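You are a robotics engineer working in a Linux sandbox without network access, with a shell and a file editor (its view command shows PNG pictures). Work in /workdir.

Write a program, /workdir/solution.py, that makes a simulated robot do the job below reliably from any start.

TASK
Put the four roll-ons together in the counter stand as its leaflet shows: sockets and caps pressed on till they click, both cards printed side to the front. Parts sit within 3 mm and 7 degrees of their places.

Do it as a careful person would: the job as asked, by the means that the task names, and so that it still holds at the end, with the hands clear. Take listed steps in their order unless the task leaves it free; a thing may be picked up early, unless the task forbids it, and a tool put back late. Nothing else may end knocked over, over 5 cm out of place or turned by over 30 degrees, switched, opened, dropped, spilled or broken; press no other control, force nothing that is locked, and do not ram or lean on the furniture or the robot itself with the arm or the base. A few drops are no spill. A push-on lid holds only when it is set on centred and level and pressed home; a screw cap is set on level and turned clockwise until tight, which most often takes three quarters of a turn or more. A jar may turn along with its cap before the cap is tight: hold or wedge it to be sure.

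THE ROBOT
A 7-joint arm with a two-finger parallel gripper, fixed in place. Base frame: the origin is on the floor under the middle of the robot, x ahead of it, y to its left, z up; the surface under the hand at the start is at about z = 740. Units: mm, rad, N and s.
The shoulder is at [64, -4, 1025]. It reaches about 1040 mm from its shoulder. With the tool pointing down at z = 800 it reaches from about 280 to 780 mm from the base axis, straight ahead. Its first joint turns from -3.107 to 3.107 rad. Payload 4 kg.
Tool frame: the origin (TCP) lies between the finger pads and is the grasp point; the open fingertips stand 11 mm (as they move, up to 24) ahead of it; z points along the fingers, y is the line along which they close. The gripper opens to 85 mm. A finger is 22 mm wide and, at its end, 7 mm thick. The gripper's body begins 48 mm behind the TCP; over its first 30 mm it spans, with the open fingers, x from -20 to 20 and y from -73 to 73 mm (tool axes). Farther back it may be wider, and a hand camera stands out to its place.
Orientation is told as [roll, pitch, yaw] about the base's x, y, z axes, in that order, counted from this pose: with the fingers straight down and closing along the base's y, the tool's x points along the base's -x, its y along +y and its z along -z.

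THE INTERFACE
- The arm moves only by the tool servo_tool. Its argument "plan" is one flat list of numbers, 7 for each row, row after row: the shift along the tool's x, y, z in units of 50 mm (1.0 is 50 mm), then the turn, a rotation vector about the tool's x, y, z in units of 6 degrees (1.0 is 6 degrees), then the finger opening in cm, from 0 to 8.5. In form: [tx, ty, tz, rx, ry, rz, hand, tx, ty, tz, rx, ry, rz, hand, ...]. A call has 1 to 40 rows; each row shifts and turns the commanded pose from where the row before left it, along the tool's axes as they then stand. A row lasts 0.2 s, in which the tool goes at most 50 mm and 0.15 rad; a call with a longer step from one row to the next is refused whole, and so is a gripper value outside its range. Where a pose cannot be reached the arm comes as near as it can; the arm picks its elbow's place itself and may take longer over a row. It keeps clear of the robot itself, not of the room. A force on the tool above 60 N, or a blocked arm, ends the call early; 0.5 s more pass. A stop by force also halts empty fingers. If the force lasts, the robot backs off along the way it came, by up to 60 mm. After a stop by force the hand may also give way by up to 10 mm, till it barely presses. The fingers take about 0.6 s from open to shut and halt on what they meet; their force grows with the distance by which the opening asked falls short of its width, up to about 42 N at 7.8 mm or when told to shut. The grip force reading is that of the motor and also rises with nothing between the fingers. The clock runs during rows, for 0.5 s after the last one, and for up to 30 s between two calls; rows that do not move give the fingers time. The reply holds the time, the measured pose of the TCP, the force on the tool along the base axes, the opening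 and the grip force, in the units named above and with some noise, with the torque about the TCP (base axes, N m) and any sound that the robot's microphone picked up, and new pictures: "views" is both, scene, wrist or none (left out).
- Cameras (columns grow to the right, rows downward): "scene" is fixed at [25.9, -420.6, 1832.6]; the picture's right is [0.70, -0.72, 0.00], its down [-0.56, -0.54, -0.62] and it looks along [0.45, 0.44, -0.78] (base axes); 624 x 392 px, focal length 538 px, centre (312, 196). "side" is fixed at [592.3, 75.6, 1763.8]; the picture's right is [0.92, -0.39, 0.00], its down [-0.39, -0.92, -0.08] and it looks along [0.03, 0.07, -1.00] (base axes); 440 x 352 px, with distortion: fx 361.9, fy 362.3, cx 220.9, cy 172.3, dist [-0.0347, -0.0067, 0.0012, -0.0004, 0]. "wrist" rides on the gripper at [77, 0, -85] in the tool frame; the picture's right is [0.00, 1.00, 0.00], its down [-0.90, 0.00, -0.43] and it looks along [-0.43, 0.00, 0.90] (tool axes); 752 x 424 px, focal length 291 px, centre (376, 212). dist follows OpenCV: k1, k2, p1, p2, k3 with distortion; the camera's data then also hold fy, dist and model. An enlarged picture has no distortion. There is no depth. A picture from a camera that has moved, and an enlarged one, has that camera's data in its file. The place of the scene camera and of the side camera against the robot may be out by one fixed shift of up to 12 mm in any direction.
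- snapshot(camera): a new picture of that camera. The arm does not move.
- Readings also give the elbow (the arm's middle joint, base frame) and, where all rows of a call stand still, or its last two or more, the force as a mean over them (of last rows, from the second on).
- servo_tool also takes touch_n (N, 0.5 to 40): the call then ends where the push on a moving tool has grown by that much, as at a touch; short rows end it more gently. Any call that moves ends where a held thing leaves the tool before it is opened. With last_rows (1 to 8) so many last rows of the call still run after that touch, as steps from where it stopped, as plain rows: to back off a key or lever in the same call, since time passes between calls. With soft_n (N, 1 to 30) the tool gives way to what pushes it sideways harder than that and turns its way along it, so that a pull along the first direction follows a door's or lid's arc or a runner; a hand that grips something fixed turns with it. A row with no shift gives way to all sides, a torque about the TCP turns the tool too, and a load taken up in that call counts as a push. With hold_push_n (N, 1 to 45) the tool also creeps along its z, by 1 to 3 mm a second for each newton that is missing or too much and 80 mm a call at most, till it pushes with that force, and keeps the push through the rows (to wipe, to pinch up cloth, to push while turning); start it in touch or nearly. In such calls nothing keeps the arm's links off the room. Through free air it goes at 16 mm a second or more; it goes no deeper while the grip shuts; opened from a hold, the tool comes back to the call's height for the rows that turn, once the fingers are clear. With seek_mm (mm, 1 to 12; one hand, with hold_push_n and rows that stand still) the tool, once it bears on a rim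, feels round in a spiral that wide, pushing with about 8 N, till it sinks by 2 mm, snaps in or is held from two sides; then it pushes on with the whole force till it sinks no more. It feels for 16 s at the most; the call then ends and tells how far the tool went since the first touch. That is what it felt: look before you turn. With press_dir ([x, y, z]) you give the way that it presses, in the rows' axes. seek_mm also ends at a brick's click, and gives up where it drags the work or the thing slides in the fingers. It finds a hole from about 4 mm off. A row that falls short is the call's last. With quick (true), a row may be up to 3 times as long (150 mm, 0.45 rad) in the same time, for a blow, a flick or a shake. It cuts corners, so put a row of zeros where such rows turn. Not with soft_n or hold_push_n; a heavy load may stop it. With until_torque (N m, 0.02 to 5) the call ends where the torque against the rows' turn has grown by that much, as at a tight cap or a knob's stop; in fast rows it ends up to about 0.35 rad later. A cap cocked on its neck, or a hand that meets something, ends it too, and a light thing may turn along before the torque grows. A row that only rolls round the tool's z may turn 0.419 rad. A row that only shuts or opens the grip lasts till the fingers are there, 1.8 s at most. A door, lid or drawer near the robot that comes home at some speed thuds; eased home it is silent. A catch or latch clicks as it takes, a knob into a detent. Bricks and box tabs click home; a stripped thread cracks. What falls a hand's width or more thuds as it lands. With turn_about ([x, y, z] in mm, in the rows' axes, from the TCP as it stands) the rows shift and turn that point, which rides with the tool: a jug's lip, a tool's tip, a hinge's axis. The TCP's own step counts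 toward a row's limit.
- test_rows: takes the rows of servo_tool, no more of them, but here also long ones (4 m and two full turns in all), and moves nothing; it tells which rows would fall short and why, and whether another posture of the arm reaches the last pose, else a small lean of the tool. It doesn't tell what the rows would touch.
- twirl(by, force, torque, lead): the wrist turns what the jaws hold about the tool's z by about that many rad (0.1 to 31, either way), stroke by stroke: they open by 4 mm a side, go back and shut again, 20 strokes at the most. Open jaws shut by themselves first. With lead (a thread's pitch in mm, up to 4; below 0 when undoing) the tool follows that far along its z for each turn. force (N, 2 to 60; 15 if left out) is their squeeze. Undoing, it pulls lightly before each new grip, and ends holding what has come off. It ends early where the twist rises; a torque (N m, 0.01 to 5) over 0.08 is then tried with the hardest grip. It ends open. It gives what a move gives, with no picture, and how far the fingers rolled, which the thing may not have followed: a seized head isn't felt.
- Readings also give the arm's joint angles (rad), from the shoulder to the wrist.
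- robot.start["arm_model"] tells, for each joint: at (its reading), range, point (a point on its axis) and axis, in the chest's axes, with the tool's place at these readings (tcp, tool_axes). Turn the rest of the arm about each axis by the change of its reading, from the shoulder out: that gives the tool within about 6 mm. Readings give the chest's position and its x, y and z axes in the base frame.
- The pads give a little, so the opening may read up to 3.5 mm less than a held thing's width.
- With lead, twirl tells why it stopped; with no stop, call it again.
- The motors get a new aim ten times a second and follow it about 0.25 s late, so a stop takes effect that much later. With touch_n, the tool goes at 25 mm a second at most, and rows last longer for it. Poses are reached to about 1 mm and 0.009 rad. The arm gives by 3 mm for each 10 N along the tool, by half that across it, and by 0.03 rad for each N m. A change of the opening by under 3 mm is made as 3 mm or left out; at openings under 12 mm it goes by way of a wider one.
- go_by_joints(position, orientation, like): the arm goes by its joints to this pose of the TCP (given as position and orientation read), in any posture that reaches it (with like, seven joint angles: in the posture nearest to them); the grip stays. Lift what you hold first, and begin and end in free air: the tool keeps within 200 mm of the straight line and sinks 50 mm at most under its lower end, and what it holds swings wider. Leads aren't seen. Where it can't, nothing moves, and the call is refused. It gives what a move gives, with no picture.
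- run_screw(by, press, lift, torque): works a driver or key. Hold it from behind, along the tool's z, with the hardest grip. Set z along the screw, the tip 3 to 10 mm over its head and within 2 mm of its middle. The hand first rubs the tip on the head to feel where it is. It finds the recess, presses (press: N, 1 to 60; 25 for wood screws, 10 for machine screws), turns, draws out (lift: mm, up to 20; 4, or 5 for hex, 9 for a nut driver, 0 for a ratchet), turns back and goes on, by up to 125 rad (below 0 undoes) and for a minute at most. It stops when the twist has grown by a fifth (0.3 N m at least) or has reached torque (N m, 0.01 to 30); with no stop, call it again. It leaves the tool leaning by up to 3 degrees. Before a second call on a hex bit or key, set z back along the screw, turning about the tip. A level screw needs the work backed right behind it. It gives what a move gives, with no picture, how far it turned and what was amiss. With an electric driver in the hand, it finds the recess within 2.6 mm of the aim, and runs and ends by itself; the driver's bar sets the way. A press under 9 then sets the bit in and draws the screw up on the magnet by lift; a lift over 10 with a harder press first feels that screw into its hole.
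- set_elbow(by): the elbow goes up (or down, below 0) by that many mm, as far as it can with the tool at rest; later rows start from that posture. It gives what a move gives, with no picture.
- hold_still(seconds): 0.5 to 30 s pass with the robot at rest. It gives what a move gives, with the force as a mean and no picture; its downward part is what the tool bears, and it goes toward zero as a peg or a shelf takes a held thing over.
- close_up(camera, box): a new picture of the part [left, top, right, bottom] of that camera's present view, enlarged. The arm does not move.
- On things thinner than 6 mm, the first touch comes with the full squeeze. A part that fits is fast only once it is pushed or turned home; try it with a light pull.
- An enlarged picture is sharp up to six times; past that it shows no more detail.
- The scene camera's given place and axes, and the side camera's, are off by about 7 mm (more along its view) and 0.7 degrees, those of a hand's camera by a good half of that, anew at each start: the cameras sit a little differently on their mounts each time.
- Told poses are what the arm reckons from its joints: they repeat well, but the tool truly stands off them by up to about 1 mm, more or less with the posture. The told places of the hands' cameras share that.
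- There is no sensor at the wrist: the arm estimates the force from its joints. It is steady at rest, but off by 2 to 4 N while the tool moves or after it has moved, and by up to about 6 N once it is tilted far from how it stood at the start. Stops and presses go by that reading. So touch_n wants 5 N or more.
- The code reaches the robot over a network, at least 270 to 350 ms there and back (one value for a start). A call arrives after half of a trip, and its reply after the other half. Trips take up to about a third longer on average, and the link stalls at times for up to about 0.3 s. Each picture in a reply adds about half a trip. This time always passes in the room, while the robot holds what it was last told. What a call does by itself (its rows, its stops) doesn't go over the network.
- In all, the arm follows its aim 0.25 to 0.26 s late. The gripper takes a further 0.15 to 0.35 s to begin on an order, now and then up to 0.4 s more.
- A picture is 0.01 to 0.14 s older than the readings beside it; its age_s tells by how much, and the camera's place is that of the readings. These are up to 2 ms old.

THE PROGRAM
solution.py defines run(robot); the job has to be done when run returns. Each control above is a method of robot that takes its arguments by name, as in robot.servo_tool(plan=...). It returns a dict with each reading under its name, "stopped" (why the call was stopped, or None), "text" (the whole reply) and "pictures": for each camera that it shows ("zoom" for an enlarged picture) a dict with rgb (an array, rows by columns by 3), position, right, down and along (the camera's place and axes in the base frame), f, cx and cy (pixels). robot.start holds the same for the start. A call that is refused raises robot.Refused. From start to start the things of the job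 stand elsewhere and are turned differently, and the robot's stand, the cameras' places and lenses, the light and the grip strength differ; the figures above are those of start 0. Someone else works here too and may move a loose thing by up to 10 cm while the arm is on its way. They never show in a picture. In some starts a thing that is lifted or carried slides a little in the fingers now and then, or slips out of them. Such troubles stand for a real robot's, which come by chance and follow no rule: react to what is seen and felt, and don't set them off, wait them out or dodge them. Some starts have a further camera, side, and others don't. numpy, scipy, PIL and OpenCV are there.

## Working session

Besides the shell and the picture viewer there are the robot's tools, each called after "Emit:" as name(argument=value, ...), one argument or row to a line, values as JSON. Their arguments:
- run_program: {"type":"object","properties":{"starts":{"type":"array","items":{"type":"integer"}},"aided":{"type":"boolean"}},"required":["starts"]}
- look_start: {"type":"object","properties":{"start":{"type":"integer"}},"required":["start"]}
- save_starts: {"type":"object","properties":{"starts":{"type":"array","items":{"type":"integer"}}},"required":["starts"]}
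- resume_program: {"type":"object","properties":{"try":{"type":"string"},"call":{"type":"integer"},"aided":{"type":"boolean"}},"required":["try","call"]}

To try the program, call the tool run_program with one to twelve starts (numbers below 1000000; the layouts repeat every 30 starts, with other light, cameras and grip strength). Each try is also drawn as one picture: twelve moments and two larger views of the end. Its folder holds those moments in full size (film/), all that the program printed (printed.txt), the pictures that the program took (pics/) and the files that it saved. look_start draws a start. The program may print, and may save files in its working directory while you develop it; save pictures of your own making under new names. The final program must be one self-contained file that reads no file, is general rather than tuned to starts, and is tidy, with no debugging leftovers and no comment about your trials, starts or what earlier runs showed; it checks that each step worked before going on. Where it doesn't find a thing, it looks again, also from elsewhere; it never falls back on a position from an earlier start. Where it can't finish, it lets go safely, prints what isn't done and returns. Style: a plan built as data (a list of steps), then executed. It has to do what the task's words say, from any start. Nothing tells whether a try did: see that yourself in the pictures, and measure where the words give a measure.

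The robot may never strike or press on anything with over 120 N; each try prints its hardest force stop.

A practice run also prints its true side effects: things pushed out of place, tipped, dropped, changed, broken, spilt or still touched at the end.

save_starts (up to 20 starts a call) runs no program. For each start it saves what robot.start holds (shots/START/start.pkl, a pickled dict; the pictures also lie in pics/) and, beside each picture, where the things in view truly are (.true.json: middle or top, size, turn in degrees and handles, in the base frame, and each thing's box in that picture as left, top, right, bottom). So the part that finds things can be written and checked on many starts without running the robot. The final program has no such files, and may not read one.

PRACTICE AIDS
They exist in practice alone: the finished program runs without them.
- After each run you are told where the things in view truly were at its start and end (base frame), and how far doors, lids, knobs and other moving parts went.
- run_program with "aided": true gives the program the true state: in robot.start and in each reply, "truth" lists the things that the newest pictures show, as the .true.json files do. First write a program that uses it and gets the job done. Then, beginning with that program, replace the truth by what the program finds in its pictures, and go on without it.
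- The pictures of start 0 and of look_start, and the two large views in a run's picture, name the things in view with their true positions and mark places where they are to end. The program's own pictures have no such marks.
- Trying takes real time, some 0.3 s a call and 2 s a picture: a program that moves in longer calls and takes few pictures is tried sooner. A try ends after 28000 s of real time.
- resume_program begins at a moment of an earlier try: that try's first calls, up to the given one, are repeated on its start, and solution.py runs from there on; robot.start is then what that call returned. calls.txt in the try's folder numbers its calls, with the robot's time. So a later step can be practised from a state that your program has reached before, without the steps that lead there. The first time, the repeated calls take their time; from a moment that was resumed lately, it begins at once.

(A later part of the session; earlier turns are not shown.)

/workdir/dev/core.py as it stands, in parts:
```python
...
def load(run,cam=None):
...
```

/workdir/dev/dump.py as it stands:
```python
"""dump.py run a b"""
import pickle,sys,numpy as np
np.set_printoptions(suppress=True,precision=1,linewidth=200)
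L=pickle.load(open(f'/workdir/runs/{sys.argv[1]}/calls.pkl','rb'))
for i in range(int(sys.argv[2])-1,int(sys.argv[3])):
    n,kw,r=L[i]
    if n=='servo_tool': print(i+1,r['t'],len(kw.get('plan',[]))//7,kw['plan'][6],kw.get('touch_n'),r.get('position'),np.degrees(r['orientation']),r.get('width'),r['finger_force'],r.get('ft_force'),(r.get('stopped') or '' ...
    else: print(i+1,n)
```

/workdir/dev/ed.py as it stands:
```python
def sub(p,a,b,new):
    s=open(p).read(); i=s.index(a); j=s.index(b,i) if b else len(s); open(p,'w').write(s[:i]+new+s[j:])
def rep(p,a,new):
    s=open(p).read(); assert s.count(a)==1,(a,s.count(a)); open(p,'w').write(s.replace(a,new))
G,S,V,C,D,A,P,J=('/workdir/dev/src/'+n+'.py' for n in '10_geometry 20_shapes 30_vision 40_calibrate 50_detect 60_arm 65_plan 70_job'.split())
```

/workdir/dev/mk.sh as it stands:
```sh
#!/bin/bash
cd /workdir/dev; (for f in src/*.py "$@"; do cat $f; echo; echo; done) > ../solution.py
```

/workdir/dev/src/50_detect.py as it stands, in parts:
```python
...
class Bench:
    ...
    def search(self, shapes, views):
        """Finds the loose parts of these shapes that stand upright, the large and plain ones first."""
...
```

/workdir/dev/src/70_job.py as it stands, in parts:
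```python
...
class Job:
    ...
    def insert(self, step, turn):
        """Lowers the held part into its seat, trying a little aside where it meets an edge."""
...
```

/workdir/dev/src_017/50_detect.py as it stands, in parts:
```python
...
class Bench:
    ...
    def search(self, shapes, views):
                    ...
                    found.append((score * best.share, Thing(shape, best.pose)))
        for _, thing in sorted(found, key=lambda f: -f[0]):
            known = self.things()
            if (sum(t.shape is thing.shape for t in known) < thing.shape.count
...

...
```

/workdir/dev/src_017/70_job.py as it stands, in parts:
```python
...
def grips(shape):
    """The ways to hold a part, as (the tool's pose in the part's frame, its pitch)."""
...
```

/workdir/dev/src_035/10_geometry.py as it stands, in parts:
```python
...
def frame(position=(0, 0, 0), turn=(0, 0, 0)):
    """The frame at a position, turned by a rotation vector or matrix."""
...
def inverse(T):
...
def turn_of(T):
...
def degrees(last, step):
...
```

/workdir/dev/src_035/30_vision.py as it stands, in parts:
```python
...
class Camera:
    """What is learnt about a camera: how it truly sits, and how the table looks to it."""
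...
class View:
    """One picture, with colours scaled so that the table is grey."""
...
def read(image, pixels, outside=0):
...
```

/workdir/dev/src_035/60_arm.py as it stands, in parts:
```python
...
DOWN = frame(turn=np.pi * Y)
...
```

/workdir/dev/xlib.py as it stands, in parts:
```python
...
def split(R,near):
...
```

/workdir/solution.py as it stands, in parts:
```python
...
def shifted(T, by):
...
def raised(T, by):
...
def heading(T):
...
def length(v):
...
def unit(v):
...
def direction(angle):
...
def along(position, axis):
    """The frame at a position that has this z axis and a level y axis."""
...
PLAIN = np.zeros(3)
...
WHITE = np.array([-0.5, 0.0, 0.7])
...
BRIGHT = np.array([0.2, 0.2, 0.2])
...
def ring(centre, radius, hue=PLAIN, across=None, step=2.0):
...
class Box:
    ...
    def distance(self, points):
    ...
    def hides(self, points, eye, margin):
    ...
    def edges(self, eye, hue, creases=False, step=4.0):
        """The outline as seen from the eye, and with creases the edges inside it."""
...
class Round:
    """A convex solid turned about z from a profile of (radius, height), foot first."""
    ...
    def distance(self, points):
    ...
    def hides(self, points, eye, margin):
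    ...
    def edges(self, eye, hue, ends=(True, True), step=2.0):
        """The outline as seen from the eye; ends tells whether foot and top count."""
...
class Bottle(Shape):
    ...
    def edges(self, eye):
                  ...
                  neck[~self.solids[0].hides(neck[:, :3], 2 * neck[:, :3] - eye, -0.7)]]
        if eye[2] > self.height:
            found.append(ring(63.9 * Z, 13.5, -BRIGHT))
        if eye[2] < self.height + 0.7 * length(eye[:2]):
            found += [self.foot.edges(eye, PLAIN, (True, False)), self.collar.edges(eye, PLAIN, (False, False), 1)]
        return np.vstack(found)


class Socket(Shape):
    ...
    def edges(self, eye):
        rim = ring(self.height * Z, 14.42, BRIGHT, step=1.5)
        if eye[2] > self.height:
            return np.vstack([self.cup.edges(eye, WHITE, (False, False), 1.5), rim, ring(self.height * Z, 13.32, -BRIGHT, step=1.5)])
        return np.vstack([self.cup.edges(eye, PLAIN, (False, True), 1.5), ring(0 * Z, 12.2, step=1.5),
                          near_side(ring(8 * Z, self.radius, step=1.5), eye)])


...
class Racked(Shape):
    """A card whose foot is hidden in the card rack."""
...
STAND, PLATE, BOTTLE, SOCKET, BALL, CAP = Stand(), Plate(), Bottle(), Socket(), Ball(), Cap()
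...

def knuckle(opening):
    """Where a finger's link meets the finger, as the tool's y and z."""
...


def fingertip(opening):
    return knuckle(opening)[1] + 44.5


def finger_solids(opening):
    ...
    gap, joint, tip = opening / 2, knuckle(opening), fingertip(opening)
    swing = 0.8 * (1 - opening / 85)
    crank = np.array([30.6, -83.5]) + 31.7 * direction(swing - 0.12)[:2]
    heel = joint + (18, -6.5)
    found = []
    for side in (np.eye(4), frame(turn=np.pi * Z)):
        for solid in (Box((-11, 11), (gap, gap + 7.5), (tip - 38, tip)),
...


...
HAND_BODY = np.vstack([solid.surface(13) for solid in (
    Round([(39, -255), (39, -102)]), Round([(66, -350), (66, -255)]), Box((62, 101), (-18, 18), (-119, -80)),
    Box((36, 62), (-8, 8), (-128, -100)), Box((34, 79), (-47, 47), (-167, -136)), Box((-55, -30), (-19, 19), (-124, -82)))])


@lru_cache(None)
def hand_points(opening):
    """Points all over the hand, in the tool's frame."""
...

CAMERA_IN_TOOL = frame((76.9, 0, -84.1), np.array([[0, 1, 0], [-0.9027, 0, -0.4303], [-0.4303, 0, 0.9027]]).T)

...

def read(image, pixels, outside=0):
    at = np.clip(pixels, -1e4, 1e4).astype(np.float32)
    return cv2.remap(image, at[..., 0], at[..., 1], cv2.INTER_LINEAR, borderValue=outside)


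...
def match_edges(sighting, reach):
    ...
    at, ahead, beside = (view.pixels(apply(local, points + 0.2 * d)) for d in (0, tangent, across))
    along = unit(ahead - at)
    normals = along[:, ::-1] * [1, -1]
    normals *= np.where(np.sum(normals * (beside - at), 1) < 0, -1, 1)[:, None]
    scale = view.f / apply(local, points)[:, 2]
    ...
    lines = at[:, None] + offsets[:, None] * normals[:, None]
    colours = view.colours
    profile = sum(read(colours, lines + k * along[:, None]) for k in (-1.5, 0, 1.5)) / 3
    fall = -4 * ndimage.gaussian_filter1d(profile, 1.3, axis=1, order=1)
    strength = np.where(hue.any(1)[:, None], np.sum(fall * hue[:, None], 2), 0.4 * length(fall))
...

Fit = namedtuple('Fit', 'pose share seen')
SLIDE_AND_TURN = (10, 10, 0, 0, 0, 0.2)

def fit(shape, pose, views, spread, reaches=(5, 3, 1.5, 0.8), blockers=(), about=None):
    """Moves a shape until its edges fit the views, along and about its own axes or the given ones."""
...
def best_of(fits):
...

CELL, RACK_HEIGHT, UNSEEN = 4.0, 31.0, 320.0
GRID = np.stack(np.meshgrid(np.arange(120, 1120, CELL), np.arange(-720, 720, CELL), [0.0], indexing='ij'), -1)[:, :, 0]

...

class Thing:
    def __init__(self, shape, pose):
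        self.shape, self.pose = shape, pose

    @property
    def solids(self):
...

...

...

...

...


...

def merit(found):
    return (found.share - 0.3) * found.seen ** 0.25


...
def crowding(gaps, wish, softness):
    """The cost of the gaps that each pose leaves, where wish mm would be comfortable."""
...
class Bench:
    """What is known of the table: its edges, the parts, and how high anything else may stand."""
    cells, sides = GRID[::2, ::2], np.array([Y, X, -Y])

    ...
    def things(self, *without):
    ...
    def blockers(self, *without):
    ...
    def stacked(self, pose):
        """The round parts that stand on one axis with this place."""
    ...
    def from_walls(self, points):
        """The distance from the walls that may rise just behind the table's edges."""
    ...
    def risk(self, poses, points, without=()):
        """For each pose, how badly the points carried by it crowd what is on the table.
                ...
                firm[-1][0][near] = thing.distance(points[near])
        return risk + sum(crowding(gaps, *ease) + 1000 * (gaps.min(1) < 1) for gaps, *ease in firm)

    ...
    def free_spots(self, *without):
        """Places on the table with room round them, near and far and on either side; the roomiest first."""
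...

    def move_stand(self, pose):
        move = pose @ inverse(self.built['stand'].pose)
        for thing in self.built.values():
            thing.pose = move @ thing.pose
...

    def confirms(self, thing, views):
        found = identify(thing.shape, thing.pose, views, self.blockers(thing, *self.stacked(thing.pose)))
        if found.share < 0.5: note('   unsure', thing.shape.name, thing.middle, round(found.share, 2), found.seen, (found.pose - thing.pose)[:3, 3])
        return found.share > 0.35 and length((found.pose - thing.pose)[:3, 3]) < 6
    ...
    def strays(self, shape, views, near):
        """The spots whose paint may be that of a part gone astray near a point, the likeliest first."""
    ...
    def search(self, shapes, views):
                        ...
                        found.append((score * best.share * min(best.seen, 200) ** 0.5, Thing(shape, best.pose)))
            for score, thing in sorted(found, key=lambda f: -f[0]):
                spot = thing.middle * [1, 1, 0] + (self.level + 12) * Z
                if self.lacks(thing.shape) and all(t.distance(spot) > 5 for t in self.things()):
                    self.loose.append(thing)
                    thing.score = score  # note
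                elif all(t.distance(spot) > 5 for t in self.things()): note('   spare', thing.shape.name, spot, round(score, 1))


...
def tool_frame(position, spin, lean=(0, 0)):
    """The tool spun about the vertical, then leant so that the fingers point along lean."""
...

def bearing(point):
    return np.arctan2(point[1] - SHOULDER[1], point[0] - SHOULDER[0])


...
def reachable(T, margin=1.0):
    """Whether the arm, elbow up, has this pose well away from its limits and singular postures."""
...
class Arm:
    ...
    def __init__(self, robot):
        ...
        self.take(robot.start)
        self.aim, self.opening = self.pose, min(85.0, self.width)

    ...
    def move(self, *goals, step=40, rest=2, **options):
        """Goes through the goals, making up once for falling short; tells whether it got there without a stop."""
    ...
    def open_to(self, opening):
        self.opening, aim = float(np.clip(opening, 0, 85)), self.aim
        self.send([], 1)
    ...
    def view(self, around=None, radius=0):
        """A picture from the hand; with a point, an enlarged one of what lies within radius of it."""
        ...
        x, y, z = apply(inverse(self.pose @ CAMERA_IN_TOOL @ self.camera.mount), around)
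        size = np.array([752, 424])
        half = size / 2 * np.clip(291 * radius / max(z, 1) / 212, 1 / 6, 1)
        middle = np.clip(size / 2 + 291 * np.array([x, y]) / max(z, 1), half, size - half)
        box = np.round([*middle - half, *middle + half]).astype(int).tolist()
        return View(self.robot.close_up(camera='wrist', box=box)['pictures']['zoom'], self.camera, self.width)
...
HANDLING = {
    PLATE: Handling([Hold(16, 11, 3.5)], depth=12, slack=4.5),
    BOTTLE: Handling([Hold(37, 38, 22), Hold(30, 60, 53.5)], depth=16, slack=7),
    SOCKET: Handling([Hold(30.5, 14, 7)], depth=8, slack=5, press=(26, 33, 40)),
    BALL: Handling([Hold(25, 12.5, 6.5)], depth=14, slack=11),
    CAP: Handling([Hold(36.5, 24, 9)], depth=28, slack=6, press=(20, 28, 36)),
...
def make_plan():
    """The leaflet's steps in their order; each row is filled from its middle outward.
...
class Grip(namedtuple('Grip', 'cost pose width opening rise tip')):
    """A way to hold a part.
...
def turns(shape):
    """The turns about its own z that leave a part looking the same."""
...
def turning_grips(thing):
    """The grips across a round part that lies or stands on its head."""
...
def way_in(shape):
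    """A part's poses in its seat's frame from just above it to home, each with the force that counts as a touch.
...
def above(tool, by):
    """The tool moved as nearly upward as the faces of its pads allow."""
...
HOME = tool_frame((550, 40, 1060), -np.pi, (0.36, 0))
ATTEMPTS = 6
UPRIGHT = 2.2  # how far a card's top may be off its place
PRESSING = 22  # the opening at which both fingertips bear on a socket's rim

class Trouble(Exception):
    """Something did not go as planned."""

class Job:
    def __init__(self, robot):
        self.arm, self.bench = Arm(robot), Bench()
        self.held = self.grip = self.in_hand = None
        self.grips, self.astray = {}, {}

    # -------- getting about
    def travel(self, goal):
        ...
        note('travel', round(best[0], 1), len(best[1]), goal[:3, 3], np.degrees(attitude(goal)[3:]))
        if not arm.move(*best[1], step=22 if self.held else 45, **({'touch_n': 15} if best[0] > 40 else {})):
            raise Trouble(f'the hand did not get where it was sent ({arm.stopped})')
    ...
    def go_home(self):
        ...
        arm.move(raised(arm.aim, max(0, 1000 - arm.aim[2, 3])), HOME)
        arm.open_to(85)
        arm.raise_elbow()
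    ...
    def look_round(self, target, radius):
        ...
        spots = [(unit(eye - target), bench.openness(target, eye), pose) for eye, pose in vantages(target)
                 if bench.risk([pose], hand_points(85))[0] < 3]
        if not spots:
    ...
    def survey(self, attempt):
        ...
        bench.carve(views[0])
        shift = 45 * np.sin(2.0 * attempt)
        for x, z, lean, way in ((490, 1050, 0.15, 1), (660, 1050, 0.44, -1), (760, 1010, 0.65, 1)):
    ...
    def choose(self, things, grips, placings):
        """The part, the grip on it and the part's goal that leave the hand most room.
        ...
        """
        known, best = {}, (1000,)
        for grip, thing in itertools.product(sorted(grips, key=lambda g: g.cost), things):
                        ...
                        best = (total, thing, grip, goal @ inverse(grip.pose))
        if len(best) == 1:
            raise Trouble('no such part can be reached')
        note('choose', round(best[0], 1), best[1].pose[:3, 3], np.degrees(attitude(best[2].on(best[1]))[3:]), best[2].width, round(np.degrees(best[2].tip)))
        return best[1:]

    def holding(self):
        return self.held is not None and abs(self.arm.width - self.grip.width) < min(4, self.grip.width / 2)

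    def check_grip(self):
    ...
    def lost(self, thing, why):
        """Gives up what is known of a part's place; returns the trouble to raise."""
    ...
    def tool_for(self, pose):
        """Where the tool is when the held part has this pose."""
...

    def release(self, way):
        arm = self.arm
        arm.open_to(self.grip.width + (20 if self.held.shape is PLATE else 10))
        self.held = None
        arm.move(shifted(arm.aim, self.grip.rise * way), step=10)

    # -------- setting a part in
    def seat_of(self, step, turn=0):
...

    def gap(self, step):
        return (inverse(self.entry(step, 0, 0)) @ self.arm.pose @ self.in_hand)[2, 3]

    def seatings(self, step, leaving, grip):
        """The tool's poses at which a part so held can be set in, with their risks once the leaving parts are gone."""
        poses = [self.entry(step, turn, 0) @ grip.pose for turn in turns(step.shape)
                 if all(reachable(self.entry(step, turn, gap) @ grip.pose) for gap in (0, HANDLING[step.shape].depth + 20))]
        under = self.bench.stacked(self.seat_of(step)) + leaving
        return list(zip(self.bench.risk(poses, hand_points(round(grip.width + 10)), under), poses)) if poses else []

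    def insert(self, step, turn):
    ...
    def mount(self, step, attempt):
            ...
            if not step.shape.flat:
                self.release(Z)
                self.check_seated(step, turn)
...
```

```bash
cd /workdir/dev; cat > /tmp/a.py <<'E'
import pickle,sys,glob,re,numpy as np,collections
n=collections.Counter()
for d in sorted(glob.glob('/workdir/runs/03[0-6]_*')):
    try: N=open(d+'/notes.txt').read().split('\n')
    except Exception as e: continue
    step=None; k=0; prev=None
    for l in N:
        w=l.split()
        if len(w)>2 and w[1]=='====': step=w[2]
        if len(w)>2 and w[1]=='choose': k=0; prev=np.zeros(3); n[step]+=1
        if len(w)>2 and w[1]=='grip':
            v=np.array(re.search(r'\[([^\]]*)\]',l)[1].split(),float); k+=1
            if np.linalg.norm(v-prev)>3.5 and float(w[2])>0.45: print(d[-11:],w[0],step,k,w[2],v,prev if k>1 else '')
            if float(w[2])>0.45: prev=v
print(n)
E
python3 /tmp/a.py; for r in 032_start60:476:490 034_start70:506:520; do IFS=: read a b c <<< $r; python3 dump.py $a $b $c | cut -c1-200; done
```

```text
030_start23 118 bottle 2 0.51 [-0.9 -0.3  2.5] [ 1.2 -0.3 -1.8]
030_start24 167 bottle 1 0.77 [ 4.7  1.  -0.7] 
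030_start24 193 socket 2 0.67 [-0.3 -0.1 -3.6] [-0.4 -0.2 -0.1]
030_start24 321 ball 2 0.65 [-0.2  0.2 -3.8] [-0.3  0.2  0.2]
030_start26 330 ball 2 0.61 [ 5.8 -0.2 -6.8] [-0.4  0.   0. ]
030_start26 334 ball 3 0.8 [-0.4  0.  -0.1] [ 5.8 -0.2 -6.8]
030_start29 221 ball 2 0.69 [ 0.3  0.1 -4.2] [ 0.2  0.1 -0.3]
031_start44 395 header 2 0.97 [-1.4 -0.2 -3.1] [ 1.6 -0.1 -0.9]
032_start64 438 ticket 1 0.97 [ 0.2 -0.2 -3.6] 
032_start65 560 header 1 0.99 [ 0.6  0.1 -5.2] 
032_start66 493 ticket 1 0.9 [ 0.5  0.  -4.2] 
034_start68 260 ball 1 0.71 [6.8 1.  0.9] 
034_start68 361 cap 2 0.5 [-0.4 -0.2 -3.8] [-0.  -0.1  0.5]
034_start68 392 header 1 0.96 [1.8 0.2 3.5] 
034_start70 80 bottle 1 0.91 [-6.1  0.2 24.1] 
034_start71 395 header 1 0.99 [ 0.6  0.3 -3.8] 
034_start97 449 header 2 0.98 [-2.9 -0.4  5.8] [ 0.9 -0.6  0.5]
035_start14 637 ball 2 0.71 [ 2.9  0.2 -3. ] [-0.1  0.2  0.4]
035_start14 641 ball 3 0.76 [ 8.3 -0.1 -9.5] [ 2.9  0.2 -3. ]
035_start14 645 ball 4 0.63 [ 0.9  0.2 -1.3] [ 8.3 -0.1 -9.5]
035_start26 538 ball 1 0.6 [-4.   0.7 -0.7] 
036_start23 495 socket 2 0.83 [-3.3  0.   1.3] [ 0.4 -0.   0.8]
036_start23 699 ball 2 0.56 [ 2.  -0.5  4.3] [-0.1  0.6  1.1]
Counter({'bottle': 227, 'socket': 207, 'cap': 200, 'ball': 199, 'plate': 57, 'ticket': 33, 'header': 32})
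476 close_up
477 snapshot
478 965.3 1 1.9 None [605.0, 413.4, 915.4] [  -0.1   -0.5 -136.7] 18.7 0.1 [1.7, 0.3, -0.5]  
479 969.9 8 1.9 None [544.0, 460.5, 833.5] [   1.5   -0.1 -177.8] 18.7 0.1 [0.1, -0.8, -0.5]  
480 snapshot
481 close_up
482 973.7 9 1.9 8 [543.8, 458.1, 801.7] [  -0.3   -0.2 -179. ] 18.7 0.0 [0.2, 0.2, -0.8]  
483 975.1 1 0.0 None [543.8, 458.3, 801.9] [  -0.3   -0.2 -178.9] 2.9 34.0 [0.3, 0.4, -0.6]  
484 976.8 6 0.0 None [544.0, 458.3, 834.3] [  -0.4   -0.1 -179. ] 0.0 31.1 [0.5, 0.1, -0.1] stopped in row 6: the held thing left th 
485 977.8 1 0.0 None [544.0, 458.3, 833.9] [  -0.3   -0.2 -179. ] 0.0 30.6 [0.5, 0.2, 0.1]  
486 980.0 7 0.0 None [544.3, 458.2, 879.7] [  -0.3   -0.2 -179. ] 0.0 31.2 [1.5, 0.8, -0.8]  
487 984.2 15 0.0 None [550.1, 40.3, 1059.8] [ -0.1  20.4 179.8] 0.0 31.1 [1.2, 1.2, -0.4]  
488 985.8 4 0.0 None [550.1, 40.3, 1059.8] [ -0.1  20.4 179.8] 0.0 31.0 [1.1, 1.2, -0.4]  
489 987.6 1 8.5 None [550.9, 39.8, 1060.0] [ -0.1  20.4 179.8] 85.3 0.0 [1.1, 0.9, -0.1]  
490 snapshot
506 snapshot
507 1046.4 1 1.9 None [492.9, 329.6, 914.7] [   0.1   -0.7 -142.5] 18.9 0.0 [-2.2, 0.9, 1.7]  
508 1052.9 28 1.9 None [482.7, 323.4, 834.3] [-0.1  0.1  7.3] 19.2 0.1 [-0.7, 1.5, 0.8]  
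509 set_elbow
510 snapshot
511 close_up
512 1058.3 9 1.9 8 [482.4, 324.5, 802.2] [-1.9 -0.1  7.3] 18.9 0.1 [-1.8, 0.5, 2.1]  
513 1059.6 1 0.0 None [482.5, 324.5, 802.2] [-1.9 -0.1  7.3] 2.8 19.8 [-1.8, 0.5, 2.1]  
514 1061.4 6 0.0 None [483.0, 325.5, 834.5] [-1.9 -0.1  7.3] 0.0 19.8 [-0.9, 0.6, 0.3] stopped in row 6: the held thing left th 
515 1062.4 1 0.0 None [483.0, 325.5, 834.4] [-1.9 -0.1  7.3] 0.0 20.1 [-0.9, 0.6, 0.3]  
516 1064.6 7 0.0 None [482.5, 326.7, 879.7] [-1.9 -0.1  7.3] 0.0 20.1 [-0.4, 1.0, 1.5]  
517 1073.0 36 0.0 None [551.1, 40.1, 1060.1] [   0.    20.8 -179.9] 0.0 20.0 [-0.9, 2.5, 1.2]  
518 1074.6 4 0.0 None [551.1, 40.1, 1060.1] [   0.    20.8 -179.9] 0.0 19.0 [-0.9, 2.5, 1.3]  
519 1076.2 1 8.5 None [550.4, 40.0, 1060.2] [   0.    20.7 -179.9] 85.2 0.1 [-2.0, 1.9, 1.4]  
520 snapshot
```

```bash
cd /workdir/dev; cat > final.sh <<'E'
#!/bin/bash
# builds the finished program: the sources without their note lines
cd /workdir/dev; python3 - <<'P'
import glob,re
parts=[''.join(l for l in open(f) if 'note(' not in l and '# note' not in l).strip('\n') for f in sorted(glob.glob('src/*.py'))]
open('/workdir/solution.py','w').write('\n\n\n'.join(parts)+'\n')
P
E
chmod +x final.sh; ./final.sh; cat lint.py; python3 lint.py; wc ../solution.py; awk 'length>120' ../solution.py | wc -l; awk 'length>120 {print FILENAME":"FNR": "$0}' src/*.py | grep -v "note(" | cut -c5-
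```

```text
"""undefined / unused names in solution.py"""
import ast,builtins,sys,re,collections
src=open(sys.argv[1] if len(sys.argv)>1 else '/workdir/solution.py').read(); t=ast.parse(src)
stores=set(); loads=collections.Counter(); attrs=collections.Counter(); defs=[]
for n in ast.walk(t):
    if isinstance(n,ast.Name): (loads.update([n.id]) if isinstance(n.ctx,ast.Load) else stores.add(n.id))
    elif isinstance(n,(ast.FunctionDef,ast.ClassDef)): stores.add(n.name); defs.append(n.name)
    elif isinstance(n,ast.arg): stores.add(n.arg)
    elif isinstance(n,ast.alias): stores.add(n.asname or n.name); defs.append(n.asname or n.name)
    elif isinstance(n,ast.ExceptHandler) and n.name: stores.add(n.name)
    elif isinstance(n,ast.Attribute): (attrs.update([n.attr]) if isinstance(n.ctx,ast.Load) else defs.append(n.attr))
print('undefined',[n for n in loads if n not in stores and not hasattr(builtins,n)])
print('unused',sorted({n for n in list(stores)+defs if n not in loads and n not in attrs and not n.startswith('__')}))
for f in ast.walk(t):
    if isinstance(f,ast.FunctionDef):
        st={n.id for n in ast.walk(f) if isinstance(n,ast.Name) and isinstance(n.ctx,ast.Store)}|{a.arg for a in f.args.args}
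        ld={n.id for n in ast.walk(f) if isinstance(n,ast.Name) and isinstance(n.ctx,ast.Load)}
        if st-ld-{'self','_'}: print('  local',f.name,st-ld-{'self','_'})
own=set(defs)|stores
print('self attrs unknown',sorted({m for m in re.findall(r'(?:self|arm|bench|thing)\.(\w+)',src) if m not in own}))
undefined []
unused ['_', 'run']
  local edges {'eye'}
self attrs unknown []
 1714 10668 84445 ../solution.py
31
20_shapes.py:66:         shoulder, neck = self.shoulder.edges(eye, -BRIGHT, (False, False), 1.5), self.neck.edges(eye, -BRIGHT, (False, True), 1.5)
20_shapes.py:67:         found += [self.label.edges(eye, PLAIN, (False, False)), shoulder[~self.solids[1].hides(shoulder[:, :3], eye, 0.3)],
20_shapes.py:85:             return np.vstack([self.cup.edges(eye, WHITE, (False, False), 1.5), rim, ring(self.height * Z, 13.32, -BRIGHT, step=1.5)])
20_shapes.py:99:         outline = ring(self.radius ** 2 / away * Z, self.radius * np.sqrt(1 - (self.radius / away) ** 2), WHITE, step=1.0)
20_shapes.py:173:         for a, b, half in (((13.2, -77.5), joint, 19), (joint, heel, 14), (heel, crank, 14), ((30.6, -83.5), crank, 14)):
20_shapes.py:183:     Box((36, 62), (-8, 8), (-128, -100)), Box((34, 79), (-47, 47), (-167, -136)), Box((-55, -30), (-19, 19), (-124, -82)))])
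50_detect.py:80:         return best_of(fit(Racked(shape), frame(s[:3, 3], heading(s) * Z), views, (5, 5, 0, 0.03, 0, 0.1), (5, 3, 1.5), blockers)
50_detect.py:115:     face = np.stack(np.meshgrid(np.linspace(4 - shape.half, shape.half - 4, 100), 0, np.linspace(25, shape.height - 3, 40)), -1)
50_detect.py:233:             room = np.min([around, self.from_walls(spots) / 2] + [t.distance(spots) for t in self.things(*without)], axis=0)
50_detect.py:246:         load = [(solid, inverse(stand.pose) @ t.pose) for t in self.built.values() if t is not stand for solid in t.shape.solids]
50_detect.py:249:         found = best_of(fit(STAND, s, views, SLIDE_AND_TURN, (3, 1.5, 0.8), [(solid, s @ T) for solid, T in load]) for s in starts)
50_detect.py:260:         """Looks anew for the loose parts of these shapes, checks that the others are in their places, and maps the clutter."""
50_detect.py:300:         yield ([raised(pose, shape.height / 2) for pose in standing] + [along(p, way) for p in (point, middle) for way in plumb]
50_detect.py:302:         yield [along(middle + aside, way) for aside in shape.radius * direction(degrees(180, 60)[1:]) for way in (*plumb, *level)]
50_detect.py:307:         spread = np.array([10, 10, 8, 0.3, 0.3, 0.2 * (not shape.turned)]) * ((1, 1, 1, 0, 0, 0) if shape is BALL else 1)
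50_detect.py:310:             rough = sorted((fit(shape, start @ inverse(centre), views, spread, reaches, about=start) for start in starts), key=merit)
50_detect.py:311:             fine = [fit(shape, f.pose, views, 0.4 * spread, (3, 2, 1.2, 0.8), about=f.pose @ centre) for f in rough[-8:]]
60_arm.py:37:     return np.cos(upper) > 0.1 * margin and bend > 0.22 * margin and np.arccos(z) < 2.04 - 0.1 * margin and roll < 3.1 - 0.3 * margin
60_arm.py:95:         reached = np.argmin([length((pose - self.pose)[:3, 3]) + 100 * length(turn_of(inverse(pose) @ self.pose)) for pose in poses])
65_plan.py:73:                 opening = hold.width + (28 if shape is PLATE else 11 if tip else 16) + 2 * shape.height * abs(np.sin(tip))
65_plan.py:75:                 grips.append(Grip(cost, pose, hold.width, round(opening), max(shape.height - hold.lowest + 12, 32), tip))
65_plan.py:110:     detours = [(0, 0 * X, 0 * X)] + [(e, a * first, a * last) for e, a in asides for first, last in ((1, 0), (0, 1), (1, 1))]
65_plan.py:114:         yield rise / 50 + effort, [pose for pose in (a, shifted(a, first), shifted(b, last), b) if reachable(pose)] + [goal]
70_job.py:77:                 poses = [tool_frame((x - back, y, z - 15 * (attempt % 3)), -np.pi, (lean, 0)) for back in range(0, 200, 25)]
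70_job.py:136:                 cost = grip.cost + self.bench.risk(poses, hand_points(grip.opening), [thing, *self.bench.stacked(thing.pose)]).max()
70_job.py:158:         fits = {slide: fit(shape, raised(view.tool @ inverse(self.grip.pose), -slide), [view], (3, 1, 3, 0.01, 0.06, 0.01),
70_job.py:238:                  if all(reachable(self.entry(step, turn, gap) @ grip.pose) for gap in (0, HANDLING[step.shape].depth + 20))]
70_job.py:249:             (start, _), *way = [(self.tool_for(self.entry(step, turn, 0) @ frame(aside) @ pose), force) for pose, force in way_in(step.shape)]
70_job.py:315:             found = max((fit(shape, start, views, spread, reaches, bench.blockers(card)) for start in starts), key=merit)
70_job.py:422:         _, grip, goal = self.choose([thing], turning_grips(thing), partial(self.restings, thing, self.bench.free_spots(thing)))
70_job.py:448:         points = [] if shape.flat else bench.strays(shape, views, near) + [Thing(shape, self.seat_of(s)).middle for s in free]
```

```bash
cd /workdir/dev; cat > /tmp/a.py <<'E'
import sys,glob; sys.path.insert(0,'/workdir/dev')
from core import *
R=[]
for d in sorted(glob.glob('/workdir/shots/*/start.pkl')):
    s=pickle.load(open(d,'rb')); p=s['pictures']['wrist']
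    T=frame(s['position'],Rotation.from_euler('xyz',s['orientation']).as_matrix())@DOWN
    v=View(p,Camera()); E=inverse(T)@v.tool
    R.append([*E[:3,3],*np.degrees(turn_of(E)),p['f'],p['cx'],p['cy'],*p['rgb'].shape[:2]])
R=np.array(R); print(len(R)); print(R.min(0)); print(R.max(0))
E
python3 /tmp/a.py
```

```text
40
[ -0.699  -0.471  -0.422  -0.108  -0.11   -0.123 291.3   376.    212.    424.    752.   ]
[  0.503   0.924   0.447   0.126   0.145   0.091 291.3   376.    212.    424.    752.   ]
```

```bash
cd /workdir/dev; cat > /tmp/e.py <<'E'
import sys; sys.path.insert(0,'/workdir/dev')
from ed import *
s=open(G).read()
open(G,'w').write('''"""Puts four roll-ons together in their counter stand, in the order of the leaflet.

make_plan() lists the steps and run() does them one by one. All seeing is done with the camera on the hand:
colours suggest where a part may be, and a model of the part is then fitted to the edges in the pictures.
Each part is measured before it is gripped, in the fingers, and in its seat. A step that goes wrong raises
Trouble and is tried again after a new look round the table.
"""
'''+s)
# ---- shapes
rep(S,"""        shoulder, neck = self.shoulder.edges(eye, -BRIGHT, (False, False), 1.5), self.neck.edges(eye, -BRIGHT, (False, True), 1.5)
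        found += [self.label.edges(eye, PLAIN, (False, False)), shoulder[~self.solids[1].hides(shoulder[:, :3], eye, 0.3)],
""","""        shoulder = self.shoulder.edges(eye, -BRIGHT, (False, False), 1.5)
        neck = self.neck.edges(eye, -BRIGHT, (False, True), 1.5)
        found += [self.label.edges(eye, PLAIN, (False, False)),
                  shoulder[~self.solids[1].hides(shoulder[:, :3], eye, 0.3)],
""")
rep(S,"""        rim = ring(self.height * Z, 14.42, BRIGHT, step=1.5)
        if eye[2] > self.height:
            return np.vstack([self.cup.edges(eye, WHITE, (False, False), 1.5), rim, ring(self.height * Z, 13.32, -BRIGHT, step=1.5)])
""","""        if eye[2] > self.height:
            rims = [ring(self.height * Z, radius, hue, step=1.5) for radius, hue in ((14.42, BRIGHT), (13.32, -BRIGHT))]
            return np.vstack([self.cup.edges(eye, WHITE, (False, False), 1.5), *rims])
""")
rep(S,"""        outline = ring(self.radius ** 2 / away * Z, self.radius * np.sqrt(1 - (self.radius / away) ** 2), WHITE, step=1.0)
""","""        sine = self.radius / away
        outline = ring(self.radius * sine * Z, self.radius * np.sqrt(1 - sine ** 2), WHITE, step=1.0)
""")
rep(S,"""        for a, b, half in (((13.2, -77.5), joint, 19), (joint, heel, 14), (heel, crank, 14), ((30.6, -83.5), crank, 14)):
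""","""        for a, b, half in links:
""")
rep(S,"""    found = []
    for side in""","""    links = (((13.2, -77.5), joint, 19), (joint, heel, 14), (heel, crank, 14), ((30.6, -83.5), crank, 14))
    found = []
    for side in""")
rep(S,"""    Round([(39, -255), (39, -102)]), Round([(66, -350), (66, -255)]), Box((62, 101), (-18, 18), (-119, -80)),
    Box((36, 62), (-8, 8), (-128, -100)), Box((34, 79), (-47, 47), (-167, -136)), Box((-55, -30), (-19, 19), (-124, -82)))])
""","""    Round([(39, -255), (39, -102)]), Round([(66, -350), (66, -255)]),
    Box((62, 101), (-18, 18), (-119, -80)), Box((36, 62), (-8, 8), (-128, -100)),
    Box((34, 79), (-47, 47), (-167, -136)), Box((-55, -30), (-19, 19), (-124, -82)))])
""")
rep(S,"""def knuckle(opening):""","""WIDE_OPEN = 85


def knuckle(opening):""")
rep(S,"swing = 0.8 * (1 - opening / 85)","swing = 0.8 * (1 - opening / WIDE_OPEN)")
rep(S,"""def fingertip(opening):
""",'''def fingertip(opening):
    """How far the fingertips stand ahead of the TCP."""
''')
# ---- vision
rep(V,"""(-0.4303, 0, 0.9027)""" if False else """CAMERA_IN_TOOL = frame(""","""FOCUS, PICTURE = 291, np.array([752, 424])
CAMERA_IN_TOOL = frame(""")
rep(V,"""Fit = namedtuple('Fit', 'pose share seen')
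""","""# seen: how many samples of the model's edges were in view; share: how many of them lie on an edge in the picture.
Fit = namedtuple('Fit', 'pose share seen')
""")
rep(V,"""def read(image, pixels, outside=0):
    at = np.clip(pixels, -1e4, 1e4).astype(np.float32)
    return cv2.remap(image, at[..., 0], at[..., 1], cv2.INTER_LINEAR, borderValue=outside)
""",'''def read(image, pixels):
    """The image's values at a 2D array of pixels; 0 outside it."""
    at = np.clip(pixels, -1e4, 1e4).astype(np.float32)
    return cv2.remap(image, at[..., 0], at[..., 1], cv2.INTER_LINEAR)
''')
rep(V,"""    along = unit(ahead - at)
    normals = along[:, ::-1] * [1, -1]
""","""    runs = unit(ahead - at)
    normals = runs[:, ::-1] * [1, -1]
""")
rep(V,"""    colours = view.colours
    profile = sum(read(colours, lines + k * along[:, None]) for k in (-1.5, 0, 1.5)) / 3
""","""    profile = sum(read(view.colours, lines + k * runs[:, None]) for k in (-1.5, 0, 1.5)) / 3
""")
# ---- detect
rep(D,"""CELL, RACK_HEIGHT, UNSEEN = 4.0, 31.0, 320.0
""","""CELL = 4.0
RACK_HEIGHT = 31.0
UNSEEN = 320.0  # the height that stands for a spot whose top has not been seen
COLLISION = 1000  # the risk of a pose in which the hand would touch something
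""")
rep(D,"""class Thing:
""",'''class Thing:
    """A part at a pose in the base frame."""

''')
rep(D,"""        return best_of(fit(Racked(shape), frame(s[:3, 3], heading(s) * Z), views, (5, 5, 0, 0.03, 0, 0.1), (5, 3, 1.5), blockers)
                       for s in starts)
""","""        starts = [frame(start[:3, 3], heading(start) * Z) for start in starts]
        return best_of(fit(Racked(shape), s, views, (5, 5, 0, 0.03, 0, 0.1), (5, 3, 1.5), blockers) for s in starts)
""")
rep(D,"""def merit(found):
""",'''def merit(found):
    """Ranks fits in which more or less of the model is in view."""
''')
rep(D,"""    face = np.stack(np.meshgrid(np.linspace(4 - shape.half, shape.half - 4, 100), 0, np.linspace(25, shape.height - 3, 40)), -1)
""","""    xs, zs = np.linspace(4 - shape.half, shape.half - 4, 100), np.linspace(25, shape.height - 3, 40)
    face = np.stack(np.meshgrid(xs, 0, zs), -1)
""")
rep(D,"""    \"\"\"What is known of the table: its edges, the parts, and how high anything else may stand.\"\"\"
""","""    \"\"\"What is known of the table.

    loose: the parts still to be set in; built: the stand and what is on it, by name; edges: how far the table
    goes to the left, the back and the right; clutter: how high anything else may stand on each cell;
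    foreign: the cells that other things took up from the start.
    \"\"\"
""")
rep(D,"risk + sum(crowding(gaps, *ease) + 1000 * (gaps","risk + sum(crowding(gaps, *ease) + COLLISION * (gaps")
rep(D,"""            room = np.min([around, self.from_walls(spots) / 2] + [t.distance(spots) for t in self.things(*without)], axis=0)
""","""            apart = [thing.distance(spots) for thing in self.things(*without)]
            room = np.min([around, self.from_walls(spots) / 2, *apart], axis=0)
""")
rep(D,"""        load = [(solid, inverse(stand.pose) @ t.pose) for t in self.built.values() if t is not stand for solid in t.shape.solids]
""","""        load = [(solid, inverse(stand.pose) @ pose) for solid, pose in self.blockers(stand, *self.loose)]
""")
rep(D,"""        found = best_of(fit(STAND, s, views, SLIDE_AND_TURN, (3, 1.5, 0.8), [(solid, s @ T) for solid, T in load]) for s in starts)
""","""        found = best_of(fit(STAND, start, views, SLIDE_AND_TURN, (3, 1.5, 0.8), [(s, start @ T) for s, T in load])
                        for start in starts)
""")
rep(D,"""Looks anew for the loose parts of these shapes, checks that the others are in their places, and maps the clutter.""",
"""Looks anew for the loose parts of these shapes, checks the places of the others, and maps the clutter.""")
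rep(D,"""        yield ([raised(pose, shape.height / 2) for pose in standing] + [along(p, way) for p in (point, middle) for way in plumb]
               + [along(middle, np.cos(up) * way + np.sin(up) * Z) for up in degrees(50, 50) for way in level])
        yield [along(middle + aside, way) for aside in shape.radius * direction(degrees(180, 60)[1:]) for way in (*plumb, *level)]
""","""        yield ([raised(pose, shape.height / 2) for pose in standing]
               + [along(p, way) for p in (point, middle) for way in plumb]
               + [along(middle, np.cos(up) * way + np.sin(up) * Z) for up in degrees(50, 50) for way in level])
        asides = shape.radius * direction(degrees(180, 60)[1:])
        yield [along(middle + aside, way) for aside in asides for way in (*plumb, *level)]
""")
rep(D,"""        spread = np.array([10, 10, 8, 0.3, 0.3, 0.2 * (not shape.turned)]) * ((1, 1, 1, 0, 0, 0) if shape is BALL else 1)
""","""        tilt = 0 if shape is BALL else 0.3
        spread = np.array([10, 10, 8, tilt, tilt, 0.2 * (not shape.turned)])
""")
rep(D,"""            rough = sorted((fit(shape, start @ inverse(centre), views, spread, reaches, about=start) for start in starts), key=merit)
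            fine = [fit(shape, f.pose, views, 0.4 * spread, (3, 2, 1.2, 0.8), about=f.pose @ centre) for f in rough[-8:]]
""","""            rough = [fit(shape, start @ inverse(centre), views, spread, reaches, about=start) for start in starts]
            fine = [fit(shape, found.pose, views, 0.4 * spread, (3, 2, 1.2, 0.8), about=found.pose @ centre)
                    for found in sorted(rough, key=merit)[-8:]]
""")
rep(D,"""    def confirms(self, thing, views):
""",'''    def confirms(self, thing, views):
        """Whether a loose part still stands where it is thought to be."""
''')
rep(D,"""    def move_stand(self, pose):
""",'''    def move_stand(self, pose):
        """Enters a new place of the stand for it and for all that is built on it."""
''')
rep(D,"""                    thing.score = score  # note
""","")
rep(D,"""            for score, thing in sorted(found, key=lambda f: -f[0]):
                spot""","""            for _, thing in sorted(found, key=lambda f: -f[0]):
                spot""")
rep(D,"""                elif all(t.distance(spot) > 5 for t in self.things()): note('   spare', thing.shape.name, spot, round(score, 1))
""","")
# ---- arm
rep(A,"""    return np.cos(upper) > 0.1 * margin and bend > 0.22 * margin and np.arccos(z) < 2.04 - 0.1 * margin and roll < 3.1 - 0.3 * margin
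""","""    return (np.cos(upper) > 0.1 * margin and bend > 0.22 * margin
            and np.arccos(z) < 2.04 - 0.1 * margin and roll < 3.1 - 0.3 * margin)
""")
rep(A,"""        reached = np.argmin([length((pose - self.pose)[:3, 3]) + 100 * length(turn_of(inverse(pose) @ self.pose)) for pose in poses])
""","""        errors = [inverse(pose) @ self.pose for pose in poses]
        reached = np.argmin([length(error[:3, 3]) + 100 * length(turn_of(error)) for error in errors])
""")
rep(A,"min(85.0, self.width)","min(WIDE_OPEN, self.width)")
rep(A,"np.clip(opening, 0, 85)","np.clip(opening, 0, WIDE_OPEN)")
rep(A,"""        size = np.array([752, 424])
        half = size / 2 * np.clip(291 * radius / max(z, 1) / 212, 1 / 6, 1)
        middle = np.clip(size / 2 + 291 * np.array([x, y]) / max(z, 1), half, size - half)
""","""        scale = FOCUS / max(z, 1)
        half = PICTURE / 2 * np.clip(2 * scale * radius / PICTURE[1], 1 / 6, 1)
        middle = np.clip(PICTURE / 2 + scale * np.array([x, y]), half, PICTURE - half)
""")
rep(A,"""def bearing(point):
""",'''def bearing(point):
    """The direction of a point from the shoulder, seen from above."""
''')
# ---- plan
rep(P,"""                opening = hold.width + (28 if shape is PLATE else 11 if tip else 16) + 2 * shape.height * abs(np.sin(tip))
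                cost = min((pitch / 0.26) ** 2, abs(pitch) / 0.13) + (tip / 0.1) ** 2 + 6 * rank
                grips.append(Grip(cost, pose, hold.width, round(opening), max(shape.height - hold.lowest + 12, 32), tip))
""","""                play = (28 if shape is PLATE else 11 if tip else 16) + 2 * shape.height * abs(np.sin(tip))
                cost = min((pitch / 0.26) ** 2, abs(pitch) / 0.13) + (tip / 0.1) ** 2 + 6 * rank
                rise = max(shape.height - hold.lowest + 12, 32)
                grips.append(Grip(cost, pose, hold.width, round(hold.width + play), rise, tip))
""")
rep(P,"""    detours = [(0, 0 * X, 0 * X)] + [(e, a * first, a * last) for e, a in asides for first, last in ((1, 0), (0, 1), (1, 1))]
""","""    detours = [(0, 0 * X, 0 * X)]
    detours += [(effort, a * first, a * last) for effort, a in asides for first, last in ((1, 0), (0, 1), (1, 1))]
""")
rep(P,"""        yield rise / 50 + effort, [pose for pose in (a, shifted(a, first), shifted(b, last), b) if reachable(pose)] + [goal]
""","""        yield rise / 50 + effort, [*filter(reachable, (a, shifted(a, first), shifted(b, last), b)), goal]
""")
# ---- job
rep(J,"""ATTEMPTS = 6
""","""ATTEMPTS = 6
TIGHT = 40  # the risk of a route above which the hand feels its way
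""")
rep(J,"""class Job:
""",'''class Job:
    """held: the part in the fingers, with its grip and its pose in_hand as last measured;
    grips: the last grip on each shape; astray: where each shape was last lost.
    """

''')
rep(J,"best[0] > 40 else","best[0] > TIGHT else")
s=open(J).read().replace('open_to(85)','open_to(WIDE_OPEN)').replace('hand_points(85)','hand_points(WIDE_OPEN)').replace('{}, (1000,)','{}, (COLLISION,)'); open(J,'w').write(s)
rep(J,"""                poses = [tool_frame((x - back, y, z - 15 * (attempt % 3)), -np.pi, (lean, 0)) for back in range(0, 200, 25)]
""","""                poses = [tool_frame((x - back, y, z - drop), -np.pi, (lean, 0)) for back in range(0, 200, 25)]
""")
rep(J,"shift = 45 * np.sin(2.0 * attempt)","shift, drop = 45 * np.sin(2.0 * attempt), 15 * (attempt % 3)")
rep(J,"""                cost = grip.cost + self.bench.risk(poses, hand_points(grip.opening), [thing, *self.bench.stacked(thing.pose)]).max()
""","""                touched = [thing, *self.bench.stacked(thing.pose)]
                cost = grip.cost + self.bench.risk(poses, hand_points(grip.opening), touched).max()
""")
rep(J,"""        fits = {slide: fit(shape, raised(view.tool @ inverse(self.grip.pose), -slide), [view], (3, 1, 3, 0.01, 0.06, 0.01),
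""","""        gripped = view.tool @ inverse(self.grip.pose)
        fits = {slide: fit(shape, raised(gripped, -slide), [view], (3, 1, 3, 0.01, 0.06, 0.01),
""")
rep(J,"""        poses = [self.entry(step, turn, 0) @ grip.pose for turn in turns(step.shape)
                 if all(reachable(self.entry(step, turn, gap) @ grip.pose) for gap in (0, HANDLING[step.shape].depth + 20))]
        under = self.bench.stacked(self.seat_of(step)) + leaving
        return list(zip(self.bench.risk(poses, hand_points(round(grip.width + 10)), under), poses)) if poses else []
""","""        gaps = (0, HANDLING[step.shape].depth + 20)
        poses = [self.entry(step, turn, 0) @ grip.pose for turn in turns(step.shape)
                 if all(reachable(self.entry(step, turn, gap) @ grip.pose) for gap in gaps)]
        under = self.bench.stacked(self.seat_of(step)) + leaving
        return list(zip(self.bench.risk(poses, hand_points(round(grip.width + 10)), under), poses)) if poses else []
""")
rep(J,"""            (start, _), *way = [(self.tool_for(self.entry(step, turn, 0) @ frame(aside) @ pose), force) for pose, force in way_in(step.shape)]
""","""            home = self.entry(step, turn, 0) @ frame(aside)
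            (start, _), *way = [(self.tool_for(home @ pose), force) for pose, force in way_in(step.shape)]
""")
rep(J,"""            found = max((fit(shape, start, views, spread, reaches, bench.blockers(card)) for start in starts), key=merit)
""","""            found = max((fit(shape, s, views, spread, reaches, bench.blockers(card)) for s in starts), key=merit)
""")
rep(J,"""        _, grip, goal = self.choose([thing], turning_grips(thing), partial(self.restings, thing, self.bench.free_spots(thing)))
""","""        placings = partial(self.restings, thing, self.bench.free_spots(thing))
        _, grip, goal = self.choose([thing], turning_grips(thing), placings)
""")
rep(J,"""        points = [] if shape.flat else bench.strays(shape, views, near) + [Thing(shape, self.seat_of(s)).middle for s in free]
""","""        over_seats = [Thing(shape, self.seat_of(s)).middle for s in free]
        points = [] if shape.flat else bench.strays(shape, views, near) + over_seats
""")
rep(J,"""    def holding(self):
""",'''    def holding(self):
        """Whether the fingers stand as wide as the part that they took."""
''')
rep(J,"""    def release(self, way):
        arm = self.arm
        arm.open_to(self.grip.width + (20 if self.held.shape is PLATE else 10))
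        self.held = None
        arm.move(shifted(arm.aim, self.grip.rise * way), step=10)
""",'''    def release(self):
        """Lets go and draws the fingers up clear of the part."""
        arm = self.arm
        arm.open_to(self.grip.width + (20 if self.held.shape is PLATE else 10))
        self.held = None
        arm.move(raised(arm.aim, self.grip.rise), step=10)
''')
s=open(J).read().replace('self.release(Z)','self.release()'); open(J,'w').write(s)
rep(J,"""    def gap(self, step):
""",'''    def gap(self, step):
        """How far the held part is from home."""
''')
rep(J,"""        if len(best) == 1:
            raise Trouble('no such part can be reached')
""","""        if len(best) == 1:
            raise Trouble('no such part can be reached' if things else 'no such part is in sight')
""")
E
python3 /tmp/e.py && ./final.sh && python3 lint.py; awk 'length>120' ../solution.py; grep -n "outside=\|read(.*,.*,.*)" src/*.py | grep -v "def " | head
```

```text
undefined []
unused ['_', 'run']
  local edges {'eye'}
self attrs unknown []
src/30_vision.py:147:    profile = sum(read(view.colours, lines + k * runs[:, None]) for k in (-1.5, 0, 1.5)) / 3
src/50_detect.py:18:        found, bare, free = (read(mask, pixels) for mask in (view.paints[paint], view.paints['table'], view.free))
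src/50_detect.py:107:        return read(view.colours, view.project(apply(socket, points))[None]).mean(2)
src/50_detect.py:128:        seen = (read(view.free, pixels)[0] > 0.9) & ~hidden(points, eye, blockers, 2)
```

```bash
cd /workdir/dev; ./mk.sh dbg.py; cp -r src src_037
```

```text
(no output)
```

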